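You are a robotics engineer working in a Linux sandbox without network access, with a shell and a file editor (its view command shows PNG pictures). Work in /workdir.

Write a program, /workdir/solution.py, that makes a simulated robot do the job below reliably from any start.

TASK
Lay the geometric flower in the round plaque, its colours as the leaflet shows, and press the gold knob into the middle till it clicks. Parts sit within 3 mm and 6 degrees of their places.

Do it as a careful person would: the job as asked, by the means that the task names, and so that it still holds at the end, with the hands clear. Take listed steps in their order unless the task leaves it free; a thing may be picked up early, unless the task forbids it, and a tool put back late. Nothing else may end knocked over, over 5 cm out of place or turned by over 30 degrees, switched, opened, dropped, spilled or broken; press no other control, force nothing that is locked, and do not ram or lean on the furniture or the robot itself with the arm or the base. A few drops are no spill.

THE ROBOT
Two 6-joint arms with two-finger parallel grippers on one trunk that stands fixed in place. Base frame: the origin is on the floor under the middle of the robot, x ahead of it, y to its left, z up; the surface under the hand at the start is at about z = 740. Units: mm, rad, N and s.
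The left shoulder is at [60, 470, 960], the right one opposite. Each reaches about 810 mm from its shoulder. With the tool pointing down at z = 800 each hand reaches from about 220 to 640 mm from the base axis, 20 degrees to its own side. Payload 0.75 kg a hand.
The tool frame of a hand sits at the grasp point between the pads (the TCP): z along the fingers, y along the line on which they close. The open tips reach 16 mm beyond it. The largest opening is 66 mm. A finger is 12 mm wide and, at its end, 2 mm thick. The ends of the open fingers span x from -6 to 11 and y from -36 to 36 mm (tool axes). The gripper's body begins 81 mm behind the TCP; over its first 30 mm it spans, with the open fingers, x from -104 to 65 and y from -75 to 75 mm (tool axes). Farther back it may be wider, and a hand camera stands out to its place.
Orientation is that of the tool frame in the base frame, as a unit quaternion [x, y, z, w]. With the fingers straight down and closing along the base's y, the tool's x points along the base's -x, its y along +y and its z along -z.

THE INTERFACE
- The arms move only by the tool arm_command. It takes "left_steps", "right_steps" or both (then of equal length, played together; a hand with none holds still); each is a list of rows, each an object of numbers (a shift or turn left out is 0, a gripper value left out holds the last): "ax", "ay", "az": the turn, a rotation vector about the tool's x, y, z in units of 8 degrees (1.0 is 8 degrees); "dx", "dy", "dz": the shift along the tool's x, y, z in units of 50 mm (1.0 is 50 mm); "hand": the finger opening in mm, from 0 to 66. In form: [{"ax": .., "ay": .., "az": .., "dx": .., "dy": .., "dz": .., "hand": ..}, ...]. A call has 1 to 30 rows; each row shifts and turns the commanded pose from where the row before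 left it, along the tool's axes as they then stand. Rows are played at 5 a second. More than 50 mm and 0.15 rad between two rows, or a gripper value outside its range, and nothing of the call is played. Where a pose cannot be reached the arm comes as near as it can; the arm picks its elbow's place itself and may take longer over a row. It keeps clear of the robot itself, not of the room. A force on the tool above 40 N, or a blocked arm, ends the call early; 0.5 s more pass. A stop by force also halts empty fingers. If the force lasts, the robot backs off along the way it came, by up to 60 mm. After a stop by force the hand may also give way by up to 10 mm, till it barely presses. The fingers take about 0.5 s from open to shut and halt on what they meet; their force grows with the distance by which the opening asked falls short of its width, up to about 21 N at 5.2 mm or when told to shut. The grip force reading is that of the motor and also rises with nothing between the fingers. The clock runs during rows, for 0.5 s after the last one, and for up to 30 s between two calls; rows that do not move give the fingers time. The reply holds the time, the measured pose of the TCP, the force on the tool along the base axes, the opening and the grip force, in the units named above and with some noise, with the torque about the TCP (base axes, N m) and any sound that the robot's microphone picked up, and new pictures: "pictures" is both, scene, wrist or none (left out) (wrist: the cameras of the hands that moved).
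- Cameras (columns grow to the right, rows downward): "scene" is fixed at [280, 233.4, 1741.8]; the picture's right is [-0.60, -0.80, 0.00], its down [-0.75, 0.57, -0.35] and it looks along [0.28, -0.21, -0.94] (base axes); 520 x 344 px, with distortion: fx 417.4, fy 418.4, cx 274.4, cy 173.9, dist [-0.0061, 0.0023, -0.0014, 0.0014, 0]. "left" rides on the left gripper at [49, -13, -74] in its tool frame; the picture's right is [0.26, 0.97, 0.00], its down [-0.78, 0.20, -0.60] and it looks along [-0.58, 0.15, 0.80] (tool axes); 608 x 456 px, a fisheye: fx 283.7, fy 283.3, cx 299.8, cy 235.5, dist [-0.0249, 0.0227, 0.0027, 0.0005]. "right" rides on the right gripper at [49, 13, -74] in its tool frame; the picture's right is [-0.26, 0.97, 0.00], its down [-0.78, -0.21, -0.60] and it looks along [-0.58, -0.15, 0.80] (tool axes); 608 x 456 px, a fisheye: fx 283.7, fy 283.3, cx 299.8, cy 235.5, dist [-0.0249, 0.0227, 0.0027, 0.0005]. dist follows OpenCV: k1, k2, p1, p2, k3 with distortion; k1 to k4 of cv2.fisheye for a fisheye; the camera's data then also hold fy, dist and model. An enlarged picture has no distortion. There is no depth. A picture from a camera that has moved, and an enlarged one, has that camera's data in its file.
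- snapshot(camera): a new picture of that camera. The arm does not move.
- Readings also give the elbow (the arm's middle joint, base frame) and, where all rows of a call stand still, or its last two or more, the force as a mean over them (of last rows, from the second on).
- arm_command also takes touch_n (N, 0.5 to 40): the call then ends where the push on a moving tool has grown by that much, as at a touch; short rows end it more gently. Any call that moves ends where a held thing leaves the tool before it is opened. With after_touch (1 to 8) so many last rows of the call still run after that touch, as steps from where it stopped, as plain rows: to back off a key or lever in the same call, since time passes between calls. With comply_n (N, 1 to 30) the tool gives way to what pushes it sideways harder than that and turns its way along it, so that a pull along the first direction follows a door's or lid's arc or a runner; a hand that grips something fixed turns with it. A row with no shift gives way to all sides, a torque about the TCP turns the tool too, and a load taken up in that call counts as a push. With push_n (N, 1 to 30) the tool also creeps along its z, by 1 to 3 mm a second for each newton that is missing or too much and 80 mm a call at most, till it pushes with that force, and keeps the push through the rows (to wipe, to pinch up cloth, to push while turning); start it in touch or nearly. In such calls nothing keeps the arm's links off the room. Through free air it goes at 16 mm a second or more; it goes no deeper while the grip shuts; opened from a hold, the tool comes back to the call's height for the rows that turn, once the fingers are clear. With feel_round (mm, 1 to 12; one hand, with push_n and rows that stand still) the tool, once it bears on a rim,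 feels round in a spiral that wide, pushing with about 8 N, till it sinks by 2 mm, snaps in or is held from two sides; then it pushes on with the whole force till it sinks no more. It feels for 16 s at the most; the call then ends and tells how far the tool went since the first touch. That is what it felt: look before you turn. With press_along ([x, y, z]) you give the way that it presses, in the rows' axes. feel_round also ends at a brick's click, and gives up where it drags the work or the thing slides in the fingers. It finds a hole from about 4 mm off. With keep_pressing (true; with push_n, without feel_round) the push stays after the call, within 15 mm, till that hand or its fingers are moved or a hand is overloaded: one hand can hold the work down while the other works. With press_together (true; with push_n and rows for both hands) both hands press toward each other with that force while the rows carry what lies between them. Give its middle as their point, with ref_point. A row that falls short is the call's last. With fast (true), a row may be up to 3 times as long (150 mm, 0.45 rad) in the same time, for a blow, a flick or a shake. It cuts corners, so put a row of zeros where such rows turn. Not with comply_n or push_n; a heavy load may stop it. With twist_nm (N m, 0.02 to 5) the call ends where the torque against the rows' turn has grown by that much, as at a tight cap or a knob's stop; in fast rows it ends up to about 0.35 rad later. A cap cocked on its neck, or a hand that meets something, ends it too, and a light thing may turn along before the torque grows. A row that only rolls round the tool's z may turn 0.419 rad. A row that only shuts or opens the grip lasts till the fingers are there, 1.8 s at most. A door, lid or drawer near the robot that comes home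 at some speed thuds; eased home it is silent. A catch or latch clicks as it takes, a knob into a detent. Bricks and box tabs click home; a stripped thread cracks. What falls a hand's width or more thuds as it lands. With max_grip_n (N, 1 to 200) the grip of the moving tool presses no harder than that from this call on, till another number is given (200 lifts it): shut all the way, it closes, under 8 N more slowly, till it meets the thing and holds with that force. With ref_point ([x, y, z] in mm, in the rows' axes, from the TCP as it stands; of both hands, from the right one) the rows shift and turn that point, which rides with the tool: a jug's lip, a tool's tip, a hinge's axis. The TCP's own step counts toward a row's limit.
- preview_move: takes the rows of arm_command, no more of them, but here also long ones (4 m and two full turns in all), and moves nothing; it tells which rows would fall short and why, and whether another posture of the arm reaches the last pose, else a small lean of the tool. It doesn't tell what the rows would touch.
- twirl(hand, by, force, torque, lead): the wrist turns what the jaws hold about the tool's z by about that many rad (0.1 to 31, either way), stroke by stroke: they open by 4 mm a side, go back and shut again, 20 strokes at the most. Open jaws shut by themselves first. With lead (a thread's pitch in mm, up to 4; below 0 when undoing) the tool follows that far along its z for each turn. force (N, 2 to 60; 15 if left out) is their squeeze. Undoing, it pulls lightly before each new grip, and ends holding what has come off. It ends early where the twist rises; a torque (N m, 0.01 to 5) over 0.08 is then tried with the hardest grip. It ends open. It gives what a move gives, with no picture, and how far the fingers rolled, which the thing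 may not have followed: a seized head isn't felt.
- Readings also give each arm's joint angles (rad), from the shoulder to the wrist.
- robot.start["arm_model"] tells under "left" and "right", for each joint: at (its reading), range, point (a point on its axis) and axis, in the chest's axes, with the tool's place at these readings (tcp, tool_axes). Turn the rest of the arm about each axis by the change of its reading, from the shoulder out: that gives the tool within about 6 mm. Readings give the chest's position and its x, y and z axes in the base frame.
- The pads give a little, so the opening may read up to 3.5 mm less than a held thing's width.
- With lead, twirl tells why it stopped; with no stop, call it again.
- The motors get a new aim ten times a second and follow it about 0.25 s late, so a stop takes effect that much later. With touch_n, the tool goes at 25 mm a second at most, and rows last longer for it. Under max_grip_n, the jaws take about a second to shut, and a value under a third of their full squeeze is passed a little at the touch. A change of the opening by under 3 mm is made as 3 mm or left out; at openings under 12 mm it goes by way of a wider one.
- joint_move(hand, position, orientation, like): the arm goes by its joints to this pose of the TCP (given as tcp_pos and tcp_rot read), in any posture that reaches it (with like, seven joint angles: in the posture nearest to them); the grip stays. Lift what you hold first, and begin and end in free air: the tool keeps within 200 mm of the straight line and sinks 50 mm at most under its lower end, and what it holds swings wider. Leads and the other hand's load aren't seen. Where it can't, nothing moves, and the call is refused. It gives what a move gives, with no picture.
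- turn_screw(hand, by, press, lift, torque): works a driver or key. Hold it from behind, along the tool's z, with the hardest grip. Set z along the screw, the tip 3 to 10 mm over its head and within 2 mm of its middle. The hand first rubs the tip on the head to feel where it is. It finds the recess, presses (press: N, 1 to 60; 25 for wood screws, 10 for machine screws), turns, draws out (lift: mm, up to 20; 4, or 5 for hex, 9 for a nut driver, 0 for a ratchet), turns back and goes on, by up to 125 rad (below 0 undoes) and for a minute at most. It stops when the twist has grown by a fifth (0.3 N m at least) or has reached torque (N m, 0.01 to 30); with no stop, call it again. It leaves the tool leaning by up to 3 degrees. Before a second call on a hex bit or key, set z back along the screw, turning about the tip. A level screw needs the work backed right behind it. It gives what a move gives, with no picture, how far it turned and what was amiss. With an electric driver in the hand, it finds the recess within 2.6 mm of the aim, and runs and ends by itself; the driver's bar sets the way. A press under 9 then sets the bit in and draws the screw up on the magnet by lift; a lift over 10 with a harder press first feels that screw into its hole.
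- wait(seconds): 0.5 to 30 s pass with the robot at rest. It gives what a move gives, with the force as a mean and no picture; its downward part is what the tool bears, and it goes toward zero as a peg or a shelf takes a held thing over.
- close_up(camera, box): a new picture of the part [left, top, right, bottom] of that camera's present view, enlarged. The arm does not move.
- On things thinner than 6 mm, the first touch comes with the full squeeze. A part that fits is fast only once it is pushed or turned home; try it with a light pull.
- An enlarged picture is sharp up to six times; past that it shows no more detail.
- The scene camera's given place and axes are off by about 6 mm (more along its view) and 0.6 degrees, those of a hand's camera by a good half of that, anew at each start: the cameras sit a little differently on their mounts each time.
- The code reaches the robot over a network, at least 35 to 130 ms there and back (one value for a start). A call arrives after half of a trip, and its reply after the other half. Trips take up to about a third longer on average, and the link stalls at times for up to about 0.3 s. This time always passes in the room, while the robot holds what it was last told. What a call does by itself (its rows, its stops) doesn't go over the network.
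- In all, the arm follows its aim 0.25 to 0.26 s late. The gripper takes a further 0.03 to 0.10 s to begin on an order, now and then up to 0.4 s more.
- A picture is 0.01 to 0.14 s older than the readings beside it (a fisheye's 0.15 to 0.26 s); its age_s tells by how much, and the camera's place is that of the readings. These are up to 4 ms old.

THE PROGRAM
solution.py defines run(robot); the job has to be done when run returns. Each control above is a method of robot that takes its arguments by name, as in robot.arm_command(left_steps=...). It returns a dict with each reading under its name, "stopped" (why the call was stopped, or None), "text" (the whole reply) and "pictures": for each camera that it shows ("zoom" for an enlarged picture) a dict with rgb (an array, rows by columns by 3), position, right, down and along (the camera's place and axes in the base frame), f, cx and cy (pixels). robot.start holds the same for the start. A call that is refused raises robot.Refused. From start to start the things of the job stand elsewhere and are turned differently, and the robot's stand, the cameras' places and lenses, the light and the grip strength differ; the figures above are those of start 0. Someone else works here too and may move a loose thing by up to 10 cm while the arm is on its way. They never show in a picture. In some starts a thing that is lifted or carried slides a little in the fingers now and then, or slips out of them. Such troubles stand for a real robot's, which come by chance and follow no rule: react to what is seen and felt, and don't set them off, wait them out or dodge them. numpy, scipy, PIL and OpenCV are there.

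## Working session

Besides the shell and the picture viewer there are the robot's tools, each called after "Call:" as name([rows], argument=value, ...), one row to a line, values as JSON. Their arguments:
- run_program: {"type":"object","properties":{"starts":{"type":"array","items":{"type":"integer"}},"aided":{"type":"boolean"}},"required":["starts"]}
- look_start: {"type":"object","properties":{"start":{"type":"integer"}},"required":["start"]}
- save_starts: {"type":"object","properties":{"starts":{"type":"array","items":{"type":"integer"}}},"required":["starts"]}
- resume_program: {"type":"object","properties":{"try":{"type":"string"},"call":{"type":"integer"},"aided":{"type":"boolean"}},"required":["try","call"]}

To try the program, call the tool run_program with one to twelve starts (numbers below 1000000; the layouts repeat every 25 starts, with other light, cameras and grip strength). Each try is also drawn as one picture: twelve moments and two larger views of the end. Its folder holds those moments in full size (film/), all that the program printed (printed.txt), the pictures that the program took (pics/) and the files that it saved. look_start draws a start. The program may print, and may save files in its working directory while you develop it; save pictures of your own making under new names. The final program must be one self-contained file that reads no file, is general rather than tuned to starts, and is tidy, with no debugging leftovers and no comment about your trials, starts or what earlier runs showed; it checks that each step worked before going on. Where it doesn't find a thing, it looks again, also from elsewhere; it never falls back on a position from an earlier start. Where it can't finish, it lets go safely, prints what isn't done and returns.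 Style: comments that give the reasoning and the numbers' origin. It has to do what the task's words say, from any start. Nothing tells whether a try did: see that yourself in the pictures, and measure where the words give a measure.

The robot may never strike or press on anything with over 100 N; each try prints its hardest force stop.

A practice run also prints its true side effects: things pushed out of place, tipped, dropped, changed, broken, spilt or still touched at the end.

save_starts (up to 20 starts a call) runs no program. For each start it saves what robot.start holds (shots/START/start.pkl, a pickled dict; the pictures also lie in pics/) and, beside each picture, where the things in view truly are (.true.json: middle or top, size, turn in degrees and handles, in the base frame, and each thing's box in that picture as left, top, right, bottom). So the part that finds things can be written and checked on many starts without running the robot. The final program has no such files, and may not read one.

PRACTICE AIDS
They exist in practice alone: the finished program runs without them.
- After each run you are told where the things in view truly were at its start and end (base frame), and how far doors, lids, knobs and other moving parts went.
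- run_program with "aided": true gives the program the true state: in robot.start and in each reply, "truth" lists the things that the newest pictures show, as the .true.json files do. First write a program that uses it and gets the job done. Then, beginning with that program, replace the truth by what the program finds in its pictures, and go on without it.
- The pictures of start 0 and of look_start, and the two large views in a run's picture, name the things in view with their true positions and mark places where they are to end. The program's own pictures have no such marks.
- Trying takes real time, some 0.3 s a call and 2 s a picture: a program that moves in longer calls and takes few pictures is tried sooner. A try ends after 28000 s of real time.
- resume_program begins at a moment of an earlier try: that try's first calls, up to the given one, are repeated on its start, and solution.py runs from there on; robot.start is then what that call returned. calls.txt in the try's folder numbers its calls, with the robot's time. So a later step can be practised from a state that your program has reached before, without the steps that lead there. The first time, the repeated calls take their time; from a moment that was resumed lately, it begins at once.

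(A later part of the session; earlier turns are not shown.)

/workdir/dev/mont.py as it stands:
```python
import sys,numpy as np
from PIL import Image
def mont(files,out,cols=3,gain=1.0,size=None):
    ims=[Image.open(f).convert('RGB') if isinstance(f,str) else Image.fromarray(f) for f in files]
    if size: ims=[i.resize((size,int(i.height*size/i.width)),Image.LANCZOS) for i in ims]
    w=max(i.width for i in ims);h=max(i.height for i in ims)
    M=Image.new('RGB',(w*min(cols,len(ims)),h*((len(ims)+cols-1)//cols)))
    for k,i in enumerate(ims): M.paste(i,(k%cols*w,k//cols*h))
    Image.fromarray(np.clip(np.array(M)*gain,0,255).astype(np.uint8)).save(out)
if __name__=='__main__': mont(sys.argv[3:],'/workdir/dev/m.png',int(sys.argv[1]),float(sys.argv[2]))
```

```bash
cd /workdir/dev; cat build.py S.py dbg.py x5.py; cat src/10_geom* src/20_shapes*
```

```text
import glob,sys
def source(upto=99,extra=()):
    fs=[f for f in sorted(glob.glob('/workdir/dev/src/*.py')) if int(f.split('/')[-1][:2])<=upto]
    return '\n\n\n'.join(open(f).read().strip('\n') for f in fs+list(extra))+'\n'
if __name__=='__main__':
    a=sys.argv[1:]; upto=int(a[0]) if a else 99
    s=source(upto,a[1:]); compile(s,'solution.py','exec')
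    open('/workdir/solution.py','w').write(s)
import build as _b, pickle, json, time, glob, sys
from PIL import Image
from mont import mont
_s=_b.source(); open('/workdir/dev/_all.py','w').write(_s)
exec(compile(_s,'/workdir/dev/_all.py','exec'))
def note(*a): pass
def keep(*a,**k): pass
def f1(v): return np.round(np.asarray(v, float), 1).tolist()
def f2(v): return np.round(np.asarray(v, float), 2).tolist()
np.set_printoptions(precision=2,suppress=True,linewidth=200)
def eul(P): return np.degrees(Rotation.from_matrix(P.R).as_euler('xyz'))
def unplain(v):
    if isinstance(v,tuple) and len(v) and isinstance(v[0],str) and v[0]=='Pose': return Pose(v[1],v[2])
    if isinstance(v,tuple) and len(v) and isinstance(v[0],str) and v[0]=='Picture':
        p=Picture.__new__(Picture); p.__dict__.update({k:unplain(x) for k,x in v[1].items()}); return p
    if isinstance(v,list): return [unplain(x) for x in v]
    if isinstance(v,dict): return {k:unplain(x) for k,x in v.items()}
    return v
def load(run): return unplain(pickle.load(open(f'/workdir/runs/{run}/log.pkl','rb')))
def truth_of(n):
    out={}
    for c in ('scene','left','right'):
        t=json.load(open(f'/workdir/shots/{n}/pics/000_{c}.true.json')); t=t['things'] if isinstance(t,dict) else t
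        for x in t: out[(x['name'],tuple(x['centre']))]=x
    return list(out.values())
def overlay(pic,kind,pose,im=None,col=(255,0,255),up=1):
    im=(pic.rgb.copy() if up==1 else cv2.resize(pic.rgb,None,fx=up,fy=up,interpolation=cv2.INTER_CUBIC)) if im is None else im
    c=kind.silhouette(pose.inv().p); pts=np.vstack([np.linspace(a,b,5) for a,b in zip(c,np.roll(c,-1,0))])
    uv=(pic.pixels(pose(pts))+.5)*up-.5; cv2.polylines(im,[np.int32(uv*16)],True,col,1,cv2.LINE_AA,4); return im
KN={k.name:k for k in KINDS}
import pickle
LOG = []; NOTES = []; SPY = []
def note(*a): NOTES.append(f'{SPY[0].n if SPY else 0} ' + ' '.join(map(str, a)))
class Spy:
    def __init__(s, robot):
        SPY[:] = [s]; s.r = robot; s.start = robot.start; s.Refused = robot.Refused; s.n = 0; s.t = 0; s.truth = robot.start.get('truth')
    def __getattr__(s, name):
        f = getattr(s.r, name)
        def g(**kw):
            r = f(**kw); s.n += 1; s.t = r.get('time_s', s.t)
            if r.get('truth'): s.truth = r['truth']
            if r.get('stopped'): print('   STOPPED', s.n, r['stopped'][:90]); note('STOPPED', r['stopped'])
            odd = [l for l in r['text'].split('\n') if not l.startswith(('left_', 'right_', 'time_s', 'chest', 'left joints', 'right joints', 'stopped', 'taken')) and 'it has an f' not in l and l.strip()]
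            if odd and name != 'preview_move': note('TEXT', odd)
            return r
        return g
def f1(v): return np.round(np.asarray(v, float), 1).tolist()
def f2(v): return np.round(np.asarray(v, float), 2).tolist()
def eul(P): return np.degrees(Rotation.from_matrix(P.R).as_euler('xyz'))
def plain(v):
    if isinstance(v, Pose): return ('Pose', v.R, v.p)
    if isinstance(v, Picture): return ('Picture', {k: plain(x) for k, x in v.__dict__.items() if k in ('rgb','pose','focal','middle','fisheye','dist','read','tool','white')})
    if isinstance(v, (list, tuple)): return [plain(x) for x in v]
    if isinstance(v, dict): return {k: plain(x) for k, x in v.items()}
    return v
def keep(tag, **kw): LOG.append(dict(tag=tag, n=SPY[0].n if SPY else 0, **plain(kw)))
def dump(): pickle.dump(LOG, open('log.pkl', 'wb')); open('notes.txt', 'w').write('\n'.join(NOTES) + '\n')
def press_test(table, arm, held, seat):
    for F in (6, 10, 14, 18, 22, 26, 30):
        arm.steer(arm.pose, force=-F * EZ)
        note('press', F, f1(((table.plaque @ seat.place).inv() @ arm.pose @ held).p), f1(arm.force), arm.width)
def run(robot):
    robot = Spy(robot); table = Table(robot)
    try:
        table.survey()
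        for arm in table.arms:
            for _ in range(3):
                try: calibrate(table.use(arm), table.plaque); break
                except Trouble as t: print('TROUBLE', t); table.survey()
        table.survey(); goal = working_place(table); print('plaque', f1(table.plaque.p), 'goal', goal, len(table.loose))
        draw_in(table, goal); table.survey()
        table.plaque = nearest_turn(table.plaque, -math.pi / 2)
        print('plaque', f1(table.plaque.p), f1(math.degrees(table.plaque.yaw)), robot.t)
        troubles = 0
        for kind, idx in ((YELLOW,[0,2,4]),(TEAL,[1,3,5]),(BLUE,[6,8,10]),(GREEN,[7,9,11]),(KNOB,[12])):
            while (todo := [k for k in idx if k not in table.seated]) and troubles < 6:
                try: lay(table, kind, todo)
                except Trouble as t:
                    print('TROUBLE', robot.n, t); note('TROUBLE', t); troubles += 1
                    for arm in table.arms:
                        if arm not in table.parked: arm.set_grip(66)
                    table.survey()
        table.survey(); print('seated', len(table.seated), 'loose', len(table.loose), robot.t)
    finally: dump()
import math

import cv2
import numpy as np
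from scipy.optimize import least_squares
from scipy.spatial.transform import Rotation

EX, EY, EZ = np.eye(3)


def unit(v):
    return v / np.linalg.norm(v, axis=-1, keepdims=True)


def turn(vector):
    """Rotation matrix of a rotation vector."""
    return cv2.Rodrigues(np.array(vector, float))[0]


def turn_vector(matrix):
    return Rotation.from_matrix(matrix).as_rotvec()


def wrap(angle, period=2 * math.pi):
    return (angle + period / 2) % period - period / 2


def heading(v):
    return math.atan2(v[1], v[0])


def level(angle):
    """Horizontal unit vector with this heading."""
    return np.array([math.cos(angle), math.sin(angle), 0.0])


class Pose:
    """A rigid transform: a @ b chains two, a(points) moves points."""

    def __init__(self, R=np.eye(3), p=(0, 0, 0)):
        self.R, self.p = np.array(R, float), np.array(p, float)

    @staticmethod
    def flat(x, y, z, yaw=0.0):
        return Pose(turn(EZ * yaw), (x, y, z))

    def __matmul__(self, other):
        return Pose(self.R @ other.R, self.R @ other.p + self.p)

    def __call__(self, points):
        return np.asarray(points, float) @ self.R.T + self.p

    def inv(self):
        return Pose(self.R.T, -self.R.T @ self.p)

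    def shifted(self, by):
        return Pose(self.R, self.p + by)

    @property
    def yaw(self):
        return heading(self.R[:, 0])

    @property
    def tilt(self):
        return math.acos(np.clip(self.R[2, 2], -1, 1))


class Picture:
    """A picture with its lens model; pose maps camera axes (right, down, along) to the base."""

    def __init__(self, data, white=None):
        self.rgb, self.white = data["rgb"], white
        u, _, vt = np.linalg.svd(np.array([data["right"], data["down"], data["along"]], float).T)
        self.pose = Pose(u @ vt, data["position"])
        self.focal = np.array([data["f"], data.get("fy", data["f"])], float)
        self.middle = np.array([data["cx"], data["cy"]], float)
        self.fisheye = data.get("model") == "fisheye"
        self.dist = np.array(data.get("dist", np.zeros(5)), float)

    def pixels(self, points):
        """Pixels of points given in the camera's frame."""
        xy, z, k = points[..., :2], points[..., 2:], self.dist
        if self.fisheye:
            r = np.linalg.norm(xy, axis=-1, keepdims=True) + 1e-9
            t = np.arctan2(r, z)
            s = t * t
            xy = xy / r * t * (1 + s * (k[0] + s * (k[1] + s * (k[2] + s * k[3]))))
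        else:
            xy = xy / np.maximum(z, 1e-3)
            if k.any():
                s = (xy * xy).sum(-1, keepdims=True)
                skew = np.array([k[3], k[2]])
                xy = xy * (1 + s * (k[0] + s * (k[1] + s * k[4])) + 2 * (xy @ skew)[..., None]) + s * skew
        return xy * self.focal + self.middle

    def sample(self, image, points):
        """Values of the image where a 2-d array of camera-frame points appears; 0 outside."""
        uv = np.clip(self.pixels(points), -9, 9999).astype(np.float32)
        return cv2.remap(image, uv[..., 0], uv[..., 1], cv2.INTER_LINEAR)


class TopView:
    """A picture redrawn on the xy plane of a frame that is given in the camera's frame."""

    def __init__(self, picture, frame, xs, ys, pitch):
        self.corner, self.pitch = np.array([xs[0], ys[0]], float), pitch
        x, y = np.meshgrid(np.arange(xs[0], xs[1], pitch), np.arange(ys[0], ys[1], pitch))
        self.xy = np.stack([x, y], -1)
        self.rgb = picture.sample(picture.rgb, frame(np.stack([x, y, 0 * x], -1))).astype(np.float32)

    def place(self, column, row):
        return self.corner + self.pitch * np.array([column, row])
def mirrored(half):
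    """Anticlockwise outline from its upper half, which starts and ends on the x axis."""
    half = np.array(half, float)
    return np.vstack([half, half[-2:0:-1] * [1, -1]])


def regular(radius, corners, phase=0.0):
    a = phase + np.arange(corners) * 2 * math.pi / corners
    return radius * np.c_[np.cos(a), np.sin(a)]


def edge_normals(outline):
    along = unit(np.roll(outline, -1, 0) - outline)
    return np.c_[along[:, 1], -along[:, 0]]


def grown(outline, by):
    """The outline with each edge moved outward."""
    n = edge_normals(outline)
    before = np.roll(n, 1, 0)
    return outline + by * (n + before) / (1 + (n * before).sum(1, keepdims=True))


def lifted(xy, z=0.0):
    return np.c_[xy, np.full(len(xy), z)]


def along_edge(a, b, pitch, margin):
    """Points on a line, kept off its ends, where corners blur the edge."""
    length = np.linalg.norm(b - a)
    count = max(1, int((length - 2 * margin) / pitch) + 1)
    s = np.linspace(margin, length - margin, count) if count > 1 else np.array([length / 2])
    return a + s[:, None] * (b - a) / length


PLAQUE_RADIUS, PLAQUE_HEIGHT, POCKET_DEPTH = 124.0, 22.0, 6.0
TABLE_Z = 740.0
PLAQUE_Z = TABLE_Z + PLAQUE_HEIGHT
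SLIM_POCKET = mirrored([(28.64, 0), (19.18, 8.45), (8.02, 13.01), (-8.02, 13.01), (-19.18, 8.45), (-28.64, 0)])
WIDE_POCKET = mirrored([(20.45, 0), (15.31, 11.26), (7.1, 18.44), (-7.1, 18.44), (-36.83, 0)])
KNOB_HOLE = regular(14.89, 12, math.pi / 12)
SLIM_RING, WIDE_RING = 51.52, 95.2
SIXTH = math.pi / 3
POCKETS = ([(SLIM_POCKET, Pose.flat(*level(k * SIXTH) * SLIM_RING, k * SIXTH)) for k in range(6)]
           + [(WIDE_POCKET, Pose.flat(*level((k + .5) * SIXTH) * WIDE_RING, (k + .5) * SIXTH)) for k in range(6)]
           + [(KNOB_HOLE, Pose())])
```

```bash
cd /workdir/dev; cat src/30_plaque* src/40_parts*
```

```text
def peak_offsets(response, steps):
    """Place and height of each row's highest peak, refined by a parabola."""
    rows = np.arange(len(response))
    k = np.clip(response.argmax(1), 1, len(steps) - 2)
    a, b, c = (response[rows, k + d] for d in (-1, 0, 1))
    fine = np.clip(0.5 * (a - c) / np.minimum(a - 2 * b + c, -1e-9), -1, 1)
    return steps[k] + fine * (steps[1] - steps[0]), b, k


def solve_pose(picture, pose, points, tangents, seen, weights, slack, prior=None):
    """Gauss-Newton steps that lay model edges on the pixels where they were seen.

    Misses are reckoned in mm at the thing and count less and less beyond slack. prior(pose) gives
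    further rows (jacobian, residual) for a shift and a turn about the pose's origin.
    """
    for _ in range(4):
        x = pose(points)
        uv = picture.pixels(x)
        t = picture.pixels(x + 0.1 * tangents @ pose.R.T) - uv
        n = np.c_[t[:, 1], -t[:, 0]] / (np.linalg.norm(t, axis=1, keepdims=True) + 1e-9)
        g = np.stack([((picture.pixels(x + 0.01 * e) - uv) * n).sum(1) * 100 for e in np.eye(3)], 1)
        scale = np.linalg.norm(g, axis=1) + 1e-9
        miss = ((seen - uv) * n).sum(1) / scale
        jac = np.c_[g, np.cross(x - pose.p, g)] / scale[:, None]
        w = weights / (1 + (miss / slack) ** 2) ** 2
        h = jac.T @ (jac * w[:, None]) + np.diag([1e-3] * 3 + [1.0] * 3)
        b = jac.T @ (w * miss)
        if prior:
            pj, pr = prior(pose)
            h, b = h + pj.T @ pj, b + pj.T @ pr
        step = np.linalg.solve(h, b)
        pose = Pose(turn(step[3:]) @ pose.R, pose.p + step[:3])
    return pose, miss


def plaque_edges():
    """Sample points with tangents: pocket rims (dark to white), then the middles of grout lines."""
    rims, lines = [], []
    for outline, place in POCKETS:
        corners = place(lifted(outline))
        for a, b in zip(corners, np.roll(corners, -1, 0)):
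            rims += [(p, unit(b - a)) for p in along_edge(a, b, 3.5, 1.8)]
    for k in range(24):
        ray = level(k * SIXTH / 4)
        spans = {0: [(84, 96), (103, 117)], 2: [(26, 52)]}.get(k % 4, [(62, 75), (82, 96), (103, 117)])
        for start, end in spans:
            lines += [(p, ray) for p in along_edge(ray * start, ray * end, 4, 0)]
    for k in range(6):
        for radius, degrees in ((78.5, (7, 10, 13)), (99.45, (3, 6, 9, 12)), (55.1, (20, 24))):
            for a in k * SIXTH + np.radians(np.r_[degrees, -np.array(degrees)]):
                lines.append((radius * level(a), level(a + math.pi / 2)))
    both = np.array(rims + lines)
    return both[:, 0], both[:, 1], np.arange(len(both)) >= len(rims)


PLAQUE_POINTS, PLAQUE_TANGENTS, IS_GROUT = plaque_edges()


def fit_plaque(picture, pose, reaches=(4, 2.5, 1.5, 0.8, 0.6), prior=None):
    """Pose of the plaque's top in the camera's frame, and the number of edge points that agree.

    White grout is bright in all three channels and every tile is dark in one, so the darkest
    channel shows the lines best.
    """
    white = picture.rgb.min(2).astype(np.float32)
    normals = np.cross(PLAQUE_TANGENTS, EZ)
    pitch, pad = 0.15, 10
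    for reach in reaches:
        steps = pitch * np.arange(-int(reach / pitch) - pad, int(reach / pitch) + pad + 1)
        profile = picture.sample(white, pose(PLAQUE_POINTS[:, None] + normals[:, None] * steps[:, None]))
        profile = cv2.GaussianBlur(profile, (13, 1), 1.7)

        def at(k):
            return profile[:, pad + k:profile.shape[1] - pad + k]

        ridge = at(0) + (at(3) + at(-3)) / 2 - at(9) - at(-9) - abs(at(9) - at(-9)) / 2
        response = np.where(IS_GROUT[:, None], ridge / 2, at(2) - at(-2))
        offset, strength, k = peak_offsets(response, steps[pad:-pad])
        crest = profile[np.arange(len(k)), k + pad + np.where(IS_GROUT, 0, 6)]
        bright = np.percentile(crest, 90) + 1
        good = (strength > 0.05 * bright) & (crest > 0.55 * bright)
        if good.sum() < 30:
            return pose, 0
        seen = picture.pixels(pose(PLAQUE_POINTS + normals * offset[:, None]))
        weights = good * np.where(IS_GROUT, 0.4, 1.0)
        pose, miss = solve_pose(picture, pose, PLAQUE_POINTS, PLAQUE_TANGENTS, seen, weights, 0.1 + 0.4 * reach, prior)
    distance = np.linalg.norm(pose.p)
    return pose, int((good & (abs(miss) < max(0.25, 0.4 * distance / picture.focal[0]))).sum())


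def tile_features(rgb):
    """Blue-yellow, green and brightness, such that the light's strength drops out."""
    r, g, b = np.moveaxis(np.log(rgb + 8), -1, 0)
    return np.stack([np.clip(b - r, -0.6, 0.4), 2 * np.clip(g - (r + b) / 2, -0.1, 0.25), 0.6 * (r + g + b) / 3], -1)


def mosaic(yaw, pitch, filled):
    """The mosaic from above, in flat colours; filled pockets and their surroundings are left out."""
    half = int(PLAQUE_RADIUS / pitch)
    x, y = np.meshgrid(*[np.arange(-half, half + 1) * pitch] * 2)
    r, beside = np.hypot(x, y), abs(wrap(np.arctan2(y, x) - yaw, SIXTH)) > SIXTH / 4
    green, blue, olive, pocket = (100, 116, 100), (90, 105, 113), (112, 107, 66), (78, 72, 66)
    rgb = np.zeros(x.shape + (3,), np.uint8)
    rgb[:] = blue
    rgb[(r < 55) | ((r > 99) & beside)] = green
    rgb[(r > 78) & (r < 99)] = olive
    inside = (r < PLAQUE_RADIUS - 5).astype(np.uint8)
    for k, (outline, place) in enumerate(POCKETS):
        image, colour, margin = (inside, 0, 3) if k in filled else (rgb, pocket, 0)
        corners = (Pose.flat(0, 0, 0, yaw) @ place)(lifted(grown(outline, margin)))[:, :2] / pitch + half
        cv2.fillConvexPoly(image, np.round(corners * 16).astype(np.int32), colour, cv2.LINE_AA, 4)
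    features = tile_features(cv2.GaussianBlur(rgb.astype(np.float32), (0, 0), 0.8))
    return ((features - features[inside > 0].mean(0)) * inside[..., None]).astype(np.float32)


def search_plaque(picture, z, xs, ys, about=0.0, filled=(), pitch=2.5):
    """Best match of the drawn mosaic with the plaque's middle in these ranges, as a base pose."""
    margin = np.array([-1, 1]) * (PLAQUE_RADIUS + pitch)
    view = TopView(picture, picture.pose.inv() @ Pose.flat(0, 0, z), xs + margin, ys + margin, pitch)
    lit = (view.rgb.max(2) > 0.45 * np.percentile(view.rgb.max(2), 90)).astype(np.float32)[..., None]
    features = tile_features(view.rgb)
    mean = cv2.GaussianBlur(features * lit, (0, 0), 25 / pitch) / (cv2.GaussianBlur(lit, (0, 0), 25 / pitch)[..., None] + 1e-3)
    features = (np.clip(features - mean, -0.3, 0.3) * lit).astype(np.float32)
    best = None
    for yaw in about + np.arange(-7, 8) * SIXTH / 15:
        drawn = mosaic(yaw, pitch, filled)
        _, score, _, (column, row) = cv2.minMaxLoc(cv2.matchTemplate(features, drawn, cv2.TM_CCORR))
        if best is None or score > best[0]:
            half = len(drawn) // 2
            best = score, Pose.flat(*view.place(column + half, row + half), z, yaw)
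    return best[1]
BEVEL = 0.25


class Kind:
    """A sort of part: an upright prism with its origin in the middle of its bottom, between its flats."""

    def __init__(self, name, colour, outline, height, turns):
        self.name, self.colour, self.outline, self.height = name, colour, outline, height
        self.top = lifted(grown(outline, -BEVEL), height)
        self.turns = turns  # it looks the same after a turn by 2 pi / turns
        self.round = turns > 2
        self.width = np.ptp(outline[:, 1])
        self.normals = edge_normals(outline)

    def silhouette(self, eye):
        """Corners of its outline as seen from a point, both in its own frame."""
        facing = ((eye[:2] - self.outline) * self.normals).sum(1) > 0
        corners = []
        for k, (bottom, top) in enumerate(zip(lifted(self.outline), self.top)):
            corners.append(bottom if facing[k - 1] else top)
            if facing[k] != facing[k - 1]:
                corners.append(bottom if facing[k] else top)
        return np.array(corners)


# A petal is half a millimetre smaller all round than its pocket.
SLIM, WIDE = grown(SLIM_POCKET, -0.5), grown(WIDE_POCKET, -0.5)
YELLOW = Kind("yellow petal", "yellow", SLIM, 16.6, 2)
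TEAL = Kind("teal petal", "teal", SLIM, 16.6, 2)
BLUE = Kind("blue petal", "blue", WIDE, 16.6, 1)
GREEN = Kind("green petal", "green", WIDE, 16.6, 1)
KNOB = Kind("gold knob", "yellow", regular(14.0, 32, math.pi / 32), 16.6, 32)
KINDS = (YELLOW, TEAL, BLUE, GREEN, KNOB)
for _kind in KINDS:
    _kind.sunk = Kind(_kind.name, _kind.colour, _kind.outline, _kind.height - POCKET_DEPTH, _kind.turns)


def colour_margin(rgb, white, colour):
    """How far each pixel lies inside a part's range of colour (below 0: outside).

    Ratios of channels don't change with shade. The bounds run between the parts and the nearest
    other things: wood and olive tiles for yellow, the grey-blue table, the pale green tiles.
    """
    r, g, b = np.moveaxis(np.log(rgb / white + 0.04), -1, 0)
    red, blue = r - g, b - g
    bounds = {"yellow": (-blue - 0.75, 3 * red),
              "teal": (-red - 0.38, 2 * (0.22 - blue), 3 * (blue + 0.17)),
              "blue": (-red - 0.3, 1.5 * (blue - 0.25)),
              "green": (2 * (-red - 0.06), 2 * (-blue - 0.12), -g - 0.3)}[colour]
    return np.minimum.reduce(bounds).astype(np.float32)


def colour_contrast(rgb, colour):
    """A measure that drops where one passes from such a part to anything around it."""
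    weights = {"yellow": (1, 0, -1), "teal": (-1, 1, 0), "blue": (-1, 0, 1), "green": (-1.9, 1.6, -0.2)}[colour]
    return np.log(rgb + 5) @ np.float32(weights)


def near(expected, frame, spreads):
    """Prior for solve_pose: a pose is near the expected one, within these spreads of shift and turn
    along the axes of a frame. Edge points count as good to 0.3 mm, as their errors go together."""
    jac = 0.3 / np.array(spreads, float)[:, None] * np.kron(np.eye(2), frame.T)

    def rows(pose):
        return jac, jac @ np.r_[expected.p - pose.p, turn_vector(expected.R @ pose.R.T)]
    return rows


def fit_part(picture, kind, pose, reaches, prior):
    """Pose of a part in the camera's frame from its silhouette, and the share of it that agrees."""
    rgb = picture.rgb.astype(np.float32)
    grain = np.linalg.norm(pose.p) / picture.focal[0]
    pitch, pad = max(0.1, grain / 3), 8
    for reach in reaches:
        eye = pose.inv().p
        corners = kind.silhouette(eye)
        edge = [(p, unit(b - a)) for a, b in zip(corners, np.roll(corners, -1, 0)) for p in along_edge(a, b, 1.5, 1.0)]
        points, tangents = np.array(edge).transpose(1, 0, 2)
        outward = unit(np.cross(tangents, eye - points))
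        count = math.ceil(max(reach, 1.5 * grain) / pitch) + pad
        steps = pitch * np.arange(-count, count + 1)
        strip = picture.sample(rgb, pose(points[:, None] + outward[:, None] * steps[:, None]))
        # The mean over a millimetre of edge on each side takes out most of the grain.
        for shift in (-0.5, 0.5):
            strip += picture.sample(rgb, pose((points + shift * tangents)[:, None] + outward[:, None] * steps[:, None]))
        strip = cv2.GaussianBlur(strip / 3, (9, 1), 1.3)
        contrast = colour_contrast(strip, kind.colour)
        inner, outer = slice(pad - 3, -pad - 3), slice(pad + 3, -pad + 3)
        drop = contrast[:, inner] - contrast[:, outer]
        # A logarithm moves a blurred edge to its dark side; the plain change of colour does not.
        change = np.linalg.norm(strip[:, inner] - strip[:, outer], axis=2)
        if kind.round and reach < 3:
            # Its sides mirror their surroundings, so the colour fades a millimetre short of the edge.
            drop = np.maximum(drop, 0.2)
        own = colour_margin(strip[:, :-2 * pad], picture.white, kind.colour) + (0.55 if kind.round else 0.3)
        response = np.maximum(drop, 0) * change ** (1 if reach < 3 else 0.3) * np.clip(own / 0.3, 0, 1) ** 2
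        offset, _, k = peak_offsets(response, steps[pad:-pad])
        rows = np.arange(len(k))
        good = (own[rows, k] > 0) & (drop[rows, k] > 0.17) & (change[rows, k] > 3) & (strip[rows, k + 2 * pad - 1].sum(1) > 0)
        if good.sum() < 12:
            return pose, 0.0
        seen = picture.pixels(pose(points + outward * offset[:, None]))
        pose, miss = solve_pose(picture, pose, points, tangents, seen, good * 1.0, 0.15 + 0.5 * max(reach, grain), prior)
    return pose, float((good & (abs(miss) < max(0.3, 0.7 * grain))).mean())


def match_part(view, mask, kind, eye):
    """Best place for a part's silhouette on a mask of its colour: score (1 is a full match), xy, yaw."""
    best = (-9,)
    size = int(110 / view.pitch) | 1
    for yaw in np.arange(0, 2 * math.pi / kind.turns, 0.2):
        part = Pose.flat(0, 0, -kind.height / 2, yaw)
        corners = part(kind.silhouette(part.inv()(eye)))
        flat = eye[:2] + (corners[:, :2] - eye[:2]) * eye[2] / (eye[2] - corners[:, 2:])
        drawn = np.zeros((size, size), np.uint8)
        flat -= 0.7 * view.pitch * unit(flat)  # a polygon is drawn with its edge's pixels
        cv2.fillConvexPoly(drawn, np.int32(16 * (flat / view.pitch + size // 2)), 1, 8, 4)
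        rim = cv2.dilate(drawn, np.ones((7, 7), np.uint8)) - drawn
        weights = (drawn / drawn.sum() - 0.7 * rim / rim.sum()).astype(np.float32)
        scores = cv2.matchTemplate(np.pad(mask, size // 2), weights, cv2.TM_CCORR)
        _, score, _, place = cv2.minMaxLoc(scores)
        if score > best[0]:
            best = score, place, yaw, drawn
    return best


def spot_parts(picture, colour, xs, ys, support, pitch=1.2):
    """Rough base poses of the parts of one colour in an area: a list of (kind, pose, score)."""
    z = support + 9
    view = TopView(picture, picture.pose.inv() @ Pose.flat(0, 0, z), xs, ys, pitch)
    mask = (colour_margin(cv2.GaussianBlur(view.rgb, (0, 0), 0.7), picture.white, colour) > 0).astype(np.uint8)
    mask = cv2.morphologyEx(cv2.morphologyEx(mask, cv2.MORPH_CLOSE, np.ones((3, 3))), cv2.MORPH_OPEN, np.ones((3, 3)))
    count, labels, boxes, middles = cv2.connectedComponentsWithStats(mask)
    found = []
    for k in range(1, count):
        left, top, width, height, _ = boxes[k]
        blob = np.pad(labels[top:top + height, left:left + width] == k, 8).astype(np.float32)
        eye = picture.pose.p - np.r_[view.place(*middles[k]), z]
        # Parts that touch in the picture make one blob: take them off it one by one.
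        while 350 < blob.sum() * pitch ** 2 < 9000:
            (score, (column, row), yaw, drawn), kind = max(
                ((match_part(view, blob, kind, eye), kind) for kind in KINDS if kind.colour == colour), key=lambda m: m[0][0])
            if score < 0.45:
                break
            found.append((kind, Pose.flat(*view.place(left - 8 + column, top - 8 + row), z - kind.height / 2, yaw), score))
            half = len(drawn) // 2
            cover = np.zeros(np.add(blob.shape, 2 * half), np.uint8)
            cover[row:row + len(drawn), column:column + len(drawn)] = cv2.dilate(drawn, np.ones((5, 5), np.uint8))
            blob *= 1 - cover[half:-half, half:-half]
    return found


FREE = 1e3


def fit_plainly(picture, kind, pose, likely, possible):
    """Fit under the likely prior, unless the wider one agrees clearly better: a silhouette tells tilt only to 3 degrees."""
    fits = [fit_part(picture, kind, pose, (3, 2.5, 1.5, 1, 0.7, 0.5), prior) for prior in (likely, possible)]
    note('   fits', [(f1((fits[0][0].inv() @ p).p), f1(eul(fits[0][0].inv() @ p)), f2(s)) for p, s in fits][1], f2(fits[0][1]))
    return fits[fits[1][1] > fits[0][1] + 0.07]


def measure_part(picture, kind, rough):
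    """A loose part's base pose from a rough one, and the share of its silhouette that agrees.

    It is first held level, which keeps the fit on its track, and then let tilt as over a board's edge.
    """
    to_camera = picture.pose.inv()
    pose = to_camera @ rough
    spin = 0.1 if kind.round else FREE
    pose, _ = fit_part(picture, kind, pose, (7, 5, 3), near(pose, to_camera.R, (FREE, FREE, 0.4, 0.01, 0.01, spin)))
    flat = Pose(to_camera.R @ turn(EZ * (picture.pose @ pose).yaw), pose.p)
    pose, share = fit_plainly(picture, kind, pose, *(near(flat, to_camera.R, (FREE, FREE, 6, tilt, tilt, spin)) for tilt in (0.002, 0.2)))
    return picture.pose @ pose, share


def measure_held(picture, kind, expected):
    """A held part's pose in the tool's frame, and the share of its silhouette that agrees.

    The pads centre it and keep it upright between them; it can still slide and pitch.
    """
    tool = picture.pose.inv() @ picture.tool
    start = tool @ expected
    spin = 0.1 if kind.round else 0.05
    pose, _ = fit_part(picture, kind, start, (6, 4, 3), near(start, tool.R, (FREE, 0.3, 1, 0.002, 0.005, 0.005)))
    pose, share = fit_plainly(picture, kind, pose, *(near(start, tool.R, (FREE, 1.5, 6, 0.002, pitch, spin)) for pitch in (0.004, 0.1)))
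    return tool.inv() @ pose, share
```

```bash
cd /workdir/dev; cat src/50_arm* src/55_calib* src/60_scene*
```

```text
class Trouble(Exception):
    """A step did not go as planned."""


POINTING_DOWN = np.diag([-1.0, 1.0, -1.0])
FINGERTIP = np.array([0.0, 0.0, 16.0])
# Outer points of the hand in the tool's frame: the fingers' rails, the camera, the box opposite, the wrist.
GRIPPER_BODY = np.array([(x, y * side, z) for side in (-1, 1) for x, y, z in
                         ((25, 75, -81), (-25, 75, -81), (65, 25, -74), (-104, 30, -100), (40, 40, -160), (-40, 40, -160))])
STAND_FRONT, STAND_TOP = 172.0, 875.0
STIFFNESS = 1e3 * np.array([80, 330, 300, 30, 115, 30])


def swing(start, end):
    """The shortest rotation from one unit vector to another."""
    axis = np.cross(start, end)
    return turn(axis * math.atan2(np.linalg.norm(axis), start @ end) / (np.linalg.norm(axis) + 1e-12))


def tool_axes(yaw, fingers=-EZ):
    """Tool orientation with the fingers along a vector and the camera looking toward yaw."""
    return swing(-EZ, fingers) @ turn(EZ * yaw) @ POINTING_DOWN


def tool_yaw(R):
    return heading(-(swing(R[:, 2], -EZ) @ R)[:, 0])


class Arm:
    def __init__(self, robot, side):
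        self.robot, self.side = robot, side
        start = robot.start
        model = start["arm_model"][side]
        points = np.array(model["point"])
        self.shoulder = points[1] + start["chest position"]
        self.upper, self.fore, self.hand = (
            np.linalg.norm(b - a) for a, b in ((points[1], points[3]), (points[3], points[5]), (points[5], model["tcp"])))
        upper_arm = unit(points[3] - points[1])
        self.lowest_elbow = math.asin(upper_arm[2]) - (model["range"][1][1] - model["at"][1])
        self.errors = np.zeros(15)
        self.calibrated, self.white = False, None
        self.take(start)
        self.aim, self.slack, self.sag = self.read, np.zeros(6), np.zeros(6)
        self.mount = self.read.inv() @ Picture(start["pictures"][side]).pose

    def take(self, reply):
        self.reply = reply
        self.read = Pose(Rotation.from_quat(reply[self.side + "_tcp_rot"]).as_matrix(), reply[self.side + "_tcp_pos"])
        self.width = reply[self.side + "_width"]
        self.force = np.array(reply[self.side + "_contact_force"])

    def wrist(self, pose):
        return pose.p - self.hand * pose.R[:, 2]

    def stretch(self, pose):
        return np.linalg.norm(self.wrist(pose) - self.shoulder)

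    def bearing(self, point):
        return heading(np.asarray(point)[:2] - self.shoulder[:2])

    def roll(self, pose):
        return wrap(tool_yaw(pose.R) - self.bearing(self.wrist(pose)))

    def joints(self, pose):
        """A point and the direction of each joint's axis, with the elbow up."""
        wrist = self.wrist(pose)
        span = self.stretch(pose)
        out = (wrist - self.shoulder) / span
        across = unit(np.cross(EZ, out))
        along = min((span ** 2 + self.upper ** 2 - self.fore ** 2) / (2 * span), self.upper - 1)
        elbow = self.shoulder + along * out + math.sqrt(self.upper ** 2 - along ** 2) * np.cross(out, across)
        forearm, fingers = unit(wrist - elbow), pose.R[:, 2]
        return [(self.shoulder, EZ), (self.shoulder, across), (elbow, across),
                (wrist, forearm), (wrist, unit(np.cross(forearm, fingers))), (wrist, fingers)]

    def within_reach(self, read, margin=0.0):
        """Whether the joints can take this pose; margin is an angle left to the shoulder's stop."""
        if self.stretch(read) > self.upper + self.fore - 8 - 200 * margin or abs(self.roll(read)) > 2.9 - 3 * margin:
            return False
        body = read(GRIPPER_BODY)
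        if ((body[:, 0] < STAND_FRONT) & (body[:, 2] < STAND_TOP)).any():
            return False
        elbow = self.joints(read)[2][0]
        return math.asin((elbow[2] - self.shoulder[2]) / self.upper) > self.lowest_elbow + 0.01 + margin

    def reaches(self, pose, margin=0.04):
        return self.within_reach(self.reading(pose), margin)

    def reaching(self, point, yaw=None, margin=0.06, least=0.0):
        """A tool pose at this point that leans outward no more than it has to."""
        out = self.bearing(point)
        for lean in np.arange(least, 0.8, 0.035):
            fingers = math.sin(lean) * level(out) - math.cos(lean) * EZ
            pose = Pose(tool_axes(out if yaw is None else yaw, fingers), point)
            if self.reaches(pose, margin):
                return pose
        raise Trouble(f"a place is beyond the {self.side} arm's reach")

    def jacobian(self, read):
        return np.array([np.r_[np.cross(axis, read.p - point), axis] for point, axis in self.joints(read)]).T

    def joint_changes(self, start, end):
        """How far each joint turns from a pose to one nearby."""
        return np.linalg.solve(self.jacobian(start), np.r_[end.p - start.p, turn_vector(end.R @ start.R.T)])

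    def bent(self, read, angles):
        """The pose after each joint has turned by a small angle."""
        fix = Pose()
        for (point, axis), angle in zip(self.joints(read), angles):
            R = turn(axis * angle)
            fix = fix @ Pose(R, point - R @ point)
        return fix @ read

    def dead_band(self, read):
        """How far each joint trails its aim by friction; at the shoulder this grows with the load."""
        return np.array([0.002, 2.8e-5 * np.linalg.norm((read.p - self.shoulder)[:2]), 0.005, 0.002, 0.002, 0.002])

    def true(self, read, errors=None):
        errors = self.errors if errors is None else errors
        return self.bent(read, errors[:6]).shifted(errors[6:9])

    def reading(self, pose):
        read = pose
        for _ in range(3):
            read = read @ self.true(read).inv() @ pose
        return read

    def camera_mount(self, errors):
        return Pose(turn(errors[9:12]) @ self.mount.R, self.mount.p + errors[12:15])

    @property
    def pose(self):
        return self.true(self.read)

    @property
    def lag(self):
        return self.read.p - self.aim.p

    def route(self, start, end, step):
        """Poses on a straight line; the roll is blended against the arm's plane, so never through its stop."""
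        rolls = self.roll(start), self.roll(end)
        lean = turn_vector(swing(start.R[:, 2], end.R[:, 2]))
        swung = abs(wrap(self.bearing(self.wrist(end)) - self.bearing(self.wrist(start))) + rolls[1] - rolls[0])
        count = max(1, math.ceil(np.linalg.norm(end.p - start.p) / step), math.ceil(math.hypot(swung, np.linalg.norm(lean)) / 0.115))
        poses = []
        for s in np.arange(1, count + 1) / count:
            p, fingers = start.p + s * (end.p - start.p), turn(s * lean) @ start.R[:, 2]
            yaw = self.bearing(p - self.hand * fingers) + rolls[0] + s * (rolls[1] - rolls[0])
            poses.append(Pose(tool_axes(yaw, fingers), p))
        return poses

    def rows(self, aims):
        """Rows of arm_command that lead through these aims, one a row unless a step is too long."""
        rows, last = [], self.aim
        for aim in aims:
            step = last.inv() @ aim
            spin = turn_vector(step.R)
            parts = max(1, math.ceil(np.linalg.norm(spin) / 0.145), math.ceil(np.linalg.norm(step.p) / 48))
            for k in range(parts):
                values = np.r_[turn(-spin * k / parts) @ step.p / 50, np.degrees(spin) / 8] / parts
                rows.append(dict(zip(("dx", "dy", "dz", "ax", "ay", "az"), map(float, values))))
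            last = aim
        return rows

    def play(self, aims, grip=None, rest=0):
        play({self: aims}, grip, rest)

    def move(self, *poses, step=35, grip=None, rest=0):
        aims = [self.aim]
        for pose in poses:
            aims += self.route(aims[-1], self.reading(pose), step)
        self.play(aims[1:], grip, rest)
        if rest:
            self.note_sag(1)

    def steer(self, *poses, force=None, step=8, grip=None):
        """Bring the tool itself, not just its aim, through these poses; force is what it shall push with."""
        reads, aims, slack = [self.read], [], self.slack
        for pose in poses:
            reads += self.route(reads[-1], self.reading(pose), step)
        for last, read in zip(reads, reads[1:]):
            slack = np.clip(slack - self.joint_changes(last, read) / 0.001, -1, 1)
            bend = 0 if force is None else self.jacobian(read)[:3].T @ force / STIFFNESS
            aims.append(self.bent(read, bend - self.sag - slack * self.dead_band(read)))
        self.play(aims, grip, rest=3)
        keep('steer', side=self.side, goal=reads[-1], start=reads[0], read=self.read, aim=self.aim, sag=self.sag.copy(), slack=self.slack.copy(), force=force, stretch=self.stretch(reads[-1]), F=self.force)
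        if force is None:
            self.note_sag(0.6)

    def note_sag(self, weight):
        sag = self.joint_changes(self.aim, self.read) - self.slack * self.dead_band(self.read)
        self.sag += weight * (sag / max(1, abs(sag).max() / 0.05) - self.sag)

    def set_grip(self, width):
        self.play([], width, rest=2)

    def look(self, box=None):
        """A picture of the hand's camera; its pose is the true one as far as it is known."""
        if box is None:
            picture = Picture(self.robot.snapshot(camera=self.side)["pictures"][self.side], self.white)
        else:
            picture = Picture(self.robot.close_up(camera=self.side, box=box)["pictures"]["zoom"], self.white)
        picture.read = picture.pose @ self.mount.inv()
        picture.tool = self.true(picture.read)
        picture.pose = picture.tool @ self.camera_mount(self.errors)
        return picture


def play(moves, grip=None, rest=0):
    """Send one arm or both through their aims; rest rows of standing still let them catch up."""
    rows = {arm: arm.rows(aims) for arm, aims in moves.items()}
    count = max(map(len, rows.values())) + rest
    for arm_rows in rows.values():
        arm_rows += [{"dx": 0.0} for _ in range(count - len(arm_rows))]
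        if grip is not None:
            arm_rows[0]["hand"] = float(grip)
    robot = next(iter(moves)).robot
    for k in range(0, count, 30):
        reply = robot.arm_command(**{arm.side + "_steps": rows[arm][k:k + 30] for arm in moves})
        for arm in moves:
            arm.take(reply)
        if reply["stopped"] or "out of reach" in reply["text"]:
            for arm in moves:
                arm.aim = arm.read
            raise Trouble(reply["stopped"] or "a hand fell short of its way")
    for arm, aims in moves.items():
        for aim in aims:
            arm.slack = np.clip(arm.slack - arm.joint_changes(arm.aim, aim) / arm.dead_band(aim), -1, 1)
            arm.aim = aim
def nearest_turn(pose, yaw):
    """The same plaque pose, turned by sixths so that its yaw is nearest to this one."""
    return pose @ Pose.flat(0, 0, 0, SIXTH * round(wrap(yaw - pose.yaw) / SIXTH))


def see_plaque(picture, expected, ranges, filled=()):
    """The plaque's pose in the base frame as this picture has it, or None."""
    to_camera = picture.pose.inv()
    for span in ranges:
        guess = expected
        if span:
            guess = search_plaque(picture, expected.p[2], *(expected.p[k] + np.array([-span, span]) for k in (0, 1)), expected.yaw, filled)
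        pose, agree = fit_plaque(picture, to_camera @ guess, (5, 4, 4, 2.5, 1.5, 0.8, 0.6) if span else (3, 2, 1.2, 0.8, 0.6))
        found = picture.pose @ pose
        note('plaque', span, agree, f1(found.p - expected.p), f1(eul(expected.inv() @ found)))
        if agree >= 130 and found.tilt < 0.15 and abs(found.p[2] - expected.p[2]) < 25:
            return nearest_turn(found, expected.yaw)
    return None


def fit_errors(arm, views, touch, plaque):
    """Joint offsets, base shift and camera mount that make all views agree on one plaque pose."""
    spread = np.r_[[0.04] * 6, [6.0] * 3, 0.007, 0.007, 0.001, [3.0] * 3]

    def misses(errors):
        mount, out = arm.camera_mount(errors), []
        for read, seen in views:
            camera = arm.true(read, errors) @ mount
            expected = plaque @ seen.inv()
            out += [(camera.p - expected.p) / 0.5, turn_vector(camera.R @ expected.R.T) / 0.002]
        tips = (mount @ touch).inv()(FINGERTIP)
        return np.concatenate(out + [[tips[2] / 0.1], errors / spread])

    fit = least_squares(misses, arm.errors, x_scale=spread, loss="soft_l1", f_scale=2)
    return fit.x, fit.fun[:6 * len(views)].reshape(-1, 6)


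def grout_white(picture, plaque):
    """What white looks like to this camera: the lightest pixels of the mosaic are its grout."""
    rgb = TopView(picture, picture.pose.inv() @ plaque, (-85, 85), (-85, 85), 0.7).rgb.reshape(-1, 3)
    return rgb[rgb.min(1) >= np.percentile(rgb.min(1), 94)].mean(0)


def flattened(plaque):
    return Pose.flat(*plaque.p[:2], PLAQUE_Z, plaque.yaw)


def calibrate(arm, plaque):
    """Find where the hand and its camera truly are, from six views of the plaque and one touch on it."""
    arm.errors = np.zeros(15)
    bearing = arm.bearing(plaque.p)
    out, side = level(bearing), level(bearing + math.pi / 2)
    middle = plaque.p - out * max(0, (plaque.p - arm.shoulder) @ out - 545)
    views = []

    def view(expected):
        picture = arm.look()
        seen = see_plaque(picture, expected, (30,))
        if seen is None:
            raise Trouble("the plaque is not where it was seen")
        views.append((picture.read, picture.pose.inv() @ seen))
        return picture, seen

    for ahead, aside, height, roll, lean in ((-40, 0, 130, 0, 0), (0, 60, 90, -2, 0), (20, 0, 80, 0, 0.25),
                                             (0, -60, 90, 2, 0), (-70, 0, 70, 0.6, -0.1), (0, 0, 70, -0.6, 0)):
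        point = middle + ahead * out + aside * side + height * EZ
        point[0] = max(point[0], 300)
        arm.move(arm.reaching(point, bearing + roll, 0.03, lean), grip=66, rest=3)
        picture, seen = view(plaque)
        if len(views) == 1:
            arm.white = grout_white(picture, seen)
    # The olive ring has flat tiles 30 mm wide between the pockets. The aim lies 16 mm under them:
    # enough for sure touch with a hand that is known to about 10 mm, and about 10 N.
    spots = [p for p in (seen(89 * level(k * SIXTH)) for k in range(6)) if p[0] > 300]
    spot = min(spots, key=lambda p: np.linalg.norm(p - arm.shoulder))
    top = arm.reaching(spot + EZ * 16, heading(seen.p - spot), 0.1)
    top = top.shifted(spot - top(FINGERTIP))
    arm.move(top.shifted(EZ * 35), grip=20)
    arm.move(top.shifted(-EZ * 16), step=6, rest=3)
    pressed = arm.lag[2]
    view(plaque)
    touch = views.pop()[1]
    arm.move(top.shifted(EZ * 70), grip=66)
    errors, misses = fit_errors(arm, views, touch, plaque)
    if pressed < 9 or abs(misses).max() > 8:
        raise Trouble("the views of the plaque do not agree")
    arm.errors, arm.calibrated = errors, True
    note(arm.side, 'dq', f2(np.degrees(errors[:6])), 'shift', f1(errors[6:9]), 'cam', f2(np.degrees(errors[9:12])), f1(errors[12:]), 'res', f1(abs(misses).max(0)), 'pressed', f1(pressed), f1(arm.white))
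class SceneCamera:
    """The fixed camera. Its given pose is put right once, by the plaque lying level on the table."""

    def __init__(self, robot):
        self.robot, self.fix, self.white = robot, Pose(), None
        self.whole = Picture(robot.start["pictures"]["scene"])

    def look(self, points=None):
        """The whole view, or the part around these points enlarged."""
        if points is None:
            data = self.robot.snapshot(camera="scene")["pictures"]["scene"]
        else:
            uv = self.whole.pixels((self.fix @ self.whole.pose).inv()(points))
            size = np.array(self.whole.rgb.shape[1::-1])
            low = np.clip(uv.min(0), 0, size - 40)
            box = np.r_[low, np.clip(uv.max(0), low + 40, size)]
            data = self.robot.close_up(camera="scene", box=[int(v) for v in box])["pictures"]["zoom"]
        picture = Picture(data, self.white)
        picture.pose = self.fix @ picture.pose
        return picture

    def area(self, xs, ys):
        return self.look(np.array([(x, y, TABLE_Z + 14) for x in xs for y in ys]))

    def plaque(self, last, filled):
        yaw = last.yaw if last else 0.0
        rough = search_plaque(self.look(), PLAQUE_Z, np.array([250, 700]), np.array([-280, 320]), yaw, filled)
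        picture = self.area(*(rough.p[k] + np.array([-135, 135]) for k in (0, 1)))
        pose, agree = fit_plaque(picture, picture.pose.inv() @ rough, (6, 5, 4, 4, 2.5, 1.5, 0.8, 0.6))
        seen = picture.pose @ pose
        note('scene plaque', agree, f1(seen.p), f1(eul(seen))); keep('scene', pic=picture, filled=list(filled), seen=seen)
        if agree < 130 or seen.tilt > 0.1 or abs(seen.p[2] - PLAQUE_Z) > 45:
            return None
        eye = picture.pose.p
        along = (seen.p - eye) * (PLAQUE_Z - seen.p[2]) / (seen.p[2] - eye[2])
        if self.white is None:
            self.white = grout_white(picture, seen)
            self.fix = flattened(seen.shifted(along)) @ seen.inv()
        return flattened(seen.shifted(along))

    def parts(self):
        """All parts in view, as (kind, rough pose), from three enlarged strips of the table."""
        found = []
        for middle in (-370, 0, 370):
            xs, ys = (215, 730), (middle - 230, middle + 230)
            picture = self.area(xs, ys)
            for colour in ("yellow", "teal", "blue", "green"):
                found += spot_parts(picture, colour, xs, ys, TABLE_Z + 5)
        parts = []
        for kind, pose, _ in sorted(found, key=lambda f: -f[2]):
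            if all(np.linalg.norm(pose.p[:2] - other.p[:2]) > 24 for _, other in parts):
                parts.append((kind, pose))
        return parts

    def wood(self, plaque):
        """Points of the boards."""
        picture = self.look()
        view = TopView(picture, picture.pose.inv() @ Pose.flat(0, 0, TABLE_Z + 6), (230, 730), (-480, 560), 5.0)
        r, g, b = np.moveaxis(np.log(view.rgb / self.white + 0.04), -1, 0)
        mask = (r - g > 0.06) & (b - g < -0.12) & (np.linalg.norm(view.xy - plaque.p[:2], axis=2) > PLAQUE_RADIUS + 8)
        return view.xy[cv2.morphologyEx(mask.astype(np.uint8), cv2.MORPH_OPEN, np.ones((4, 4))) > 0]


def parking_poses(arm, eye):
    """Folded poses of an arm, first those that hide least of the work from the eye."""
    work = np.array([[530, 330], [530, 110], [530, -110], [530, -330], [370, 0]])

    def hidden(pose):
        elbow = arm.joints(pose)[2][0]
        points = np.array([pose.p, pose([-104, 0, -95]), arm.wrist(pose), (elbow + arm.wrist(pose)) / 2, elbow])
        shadow = eye + (points - eye) * (eye[2] - TABLE_Z) / np.maximum(eye[2] - points[:, 2:], 1)
        return np.maximum(0, 300 - np.linalg.norm(shadow[:, None, :2] - work, axis=2)).sum()

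    bearings = -np.sign(arm.shoulder[1]) * np.radians([0, 25, 50, 70])
    return sorted((Pose(tool_axes(b), arm.shoulder + 220 * level(b) + EZ * 80) for b in bearings), key=hidden)
```

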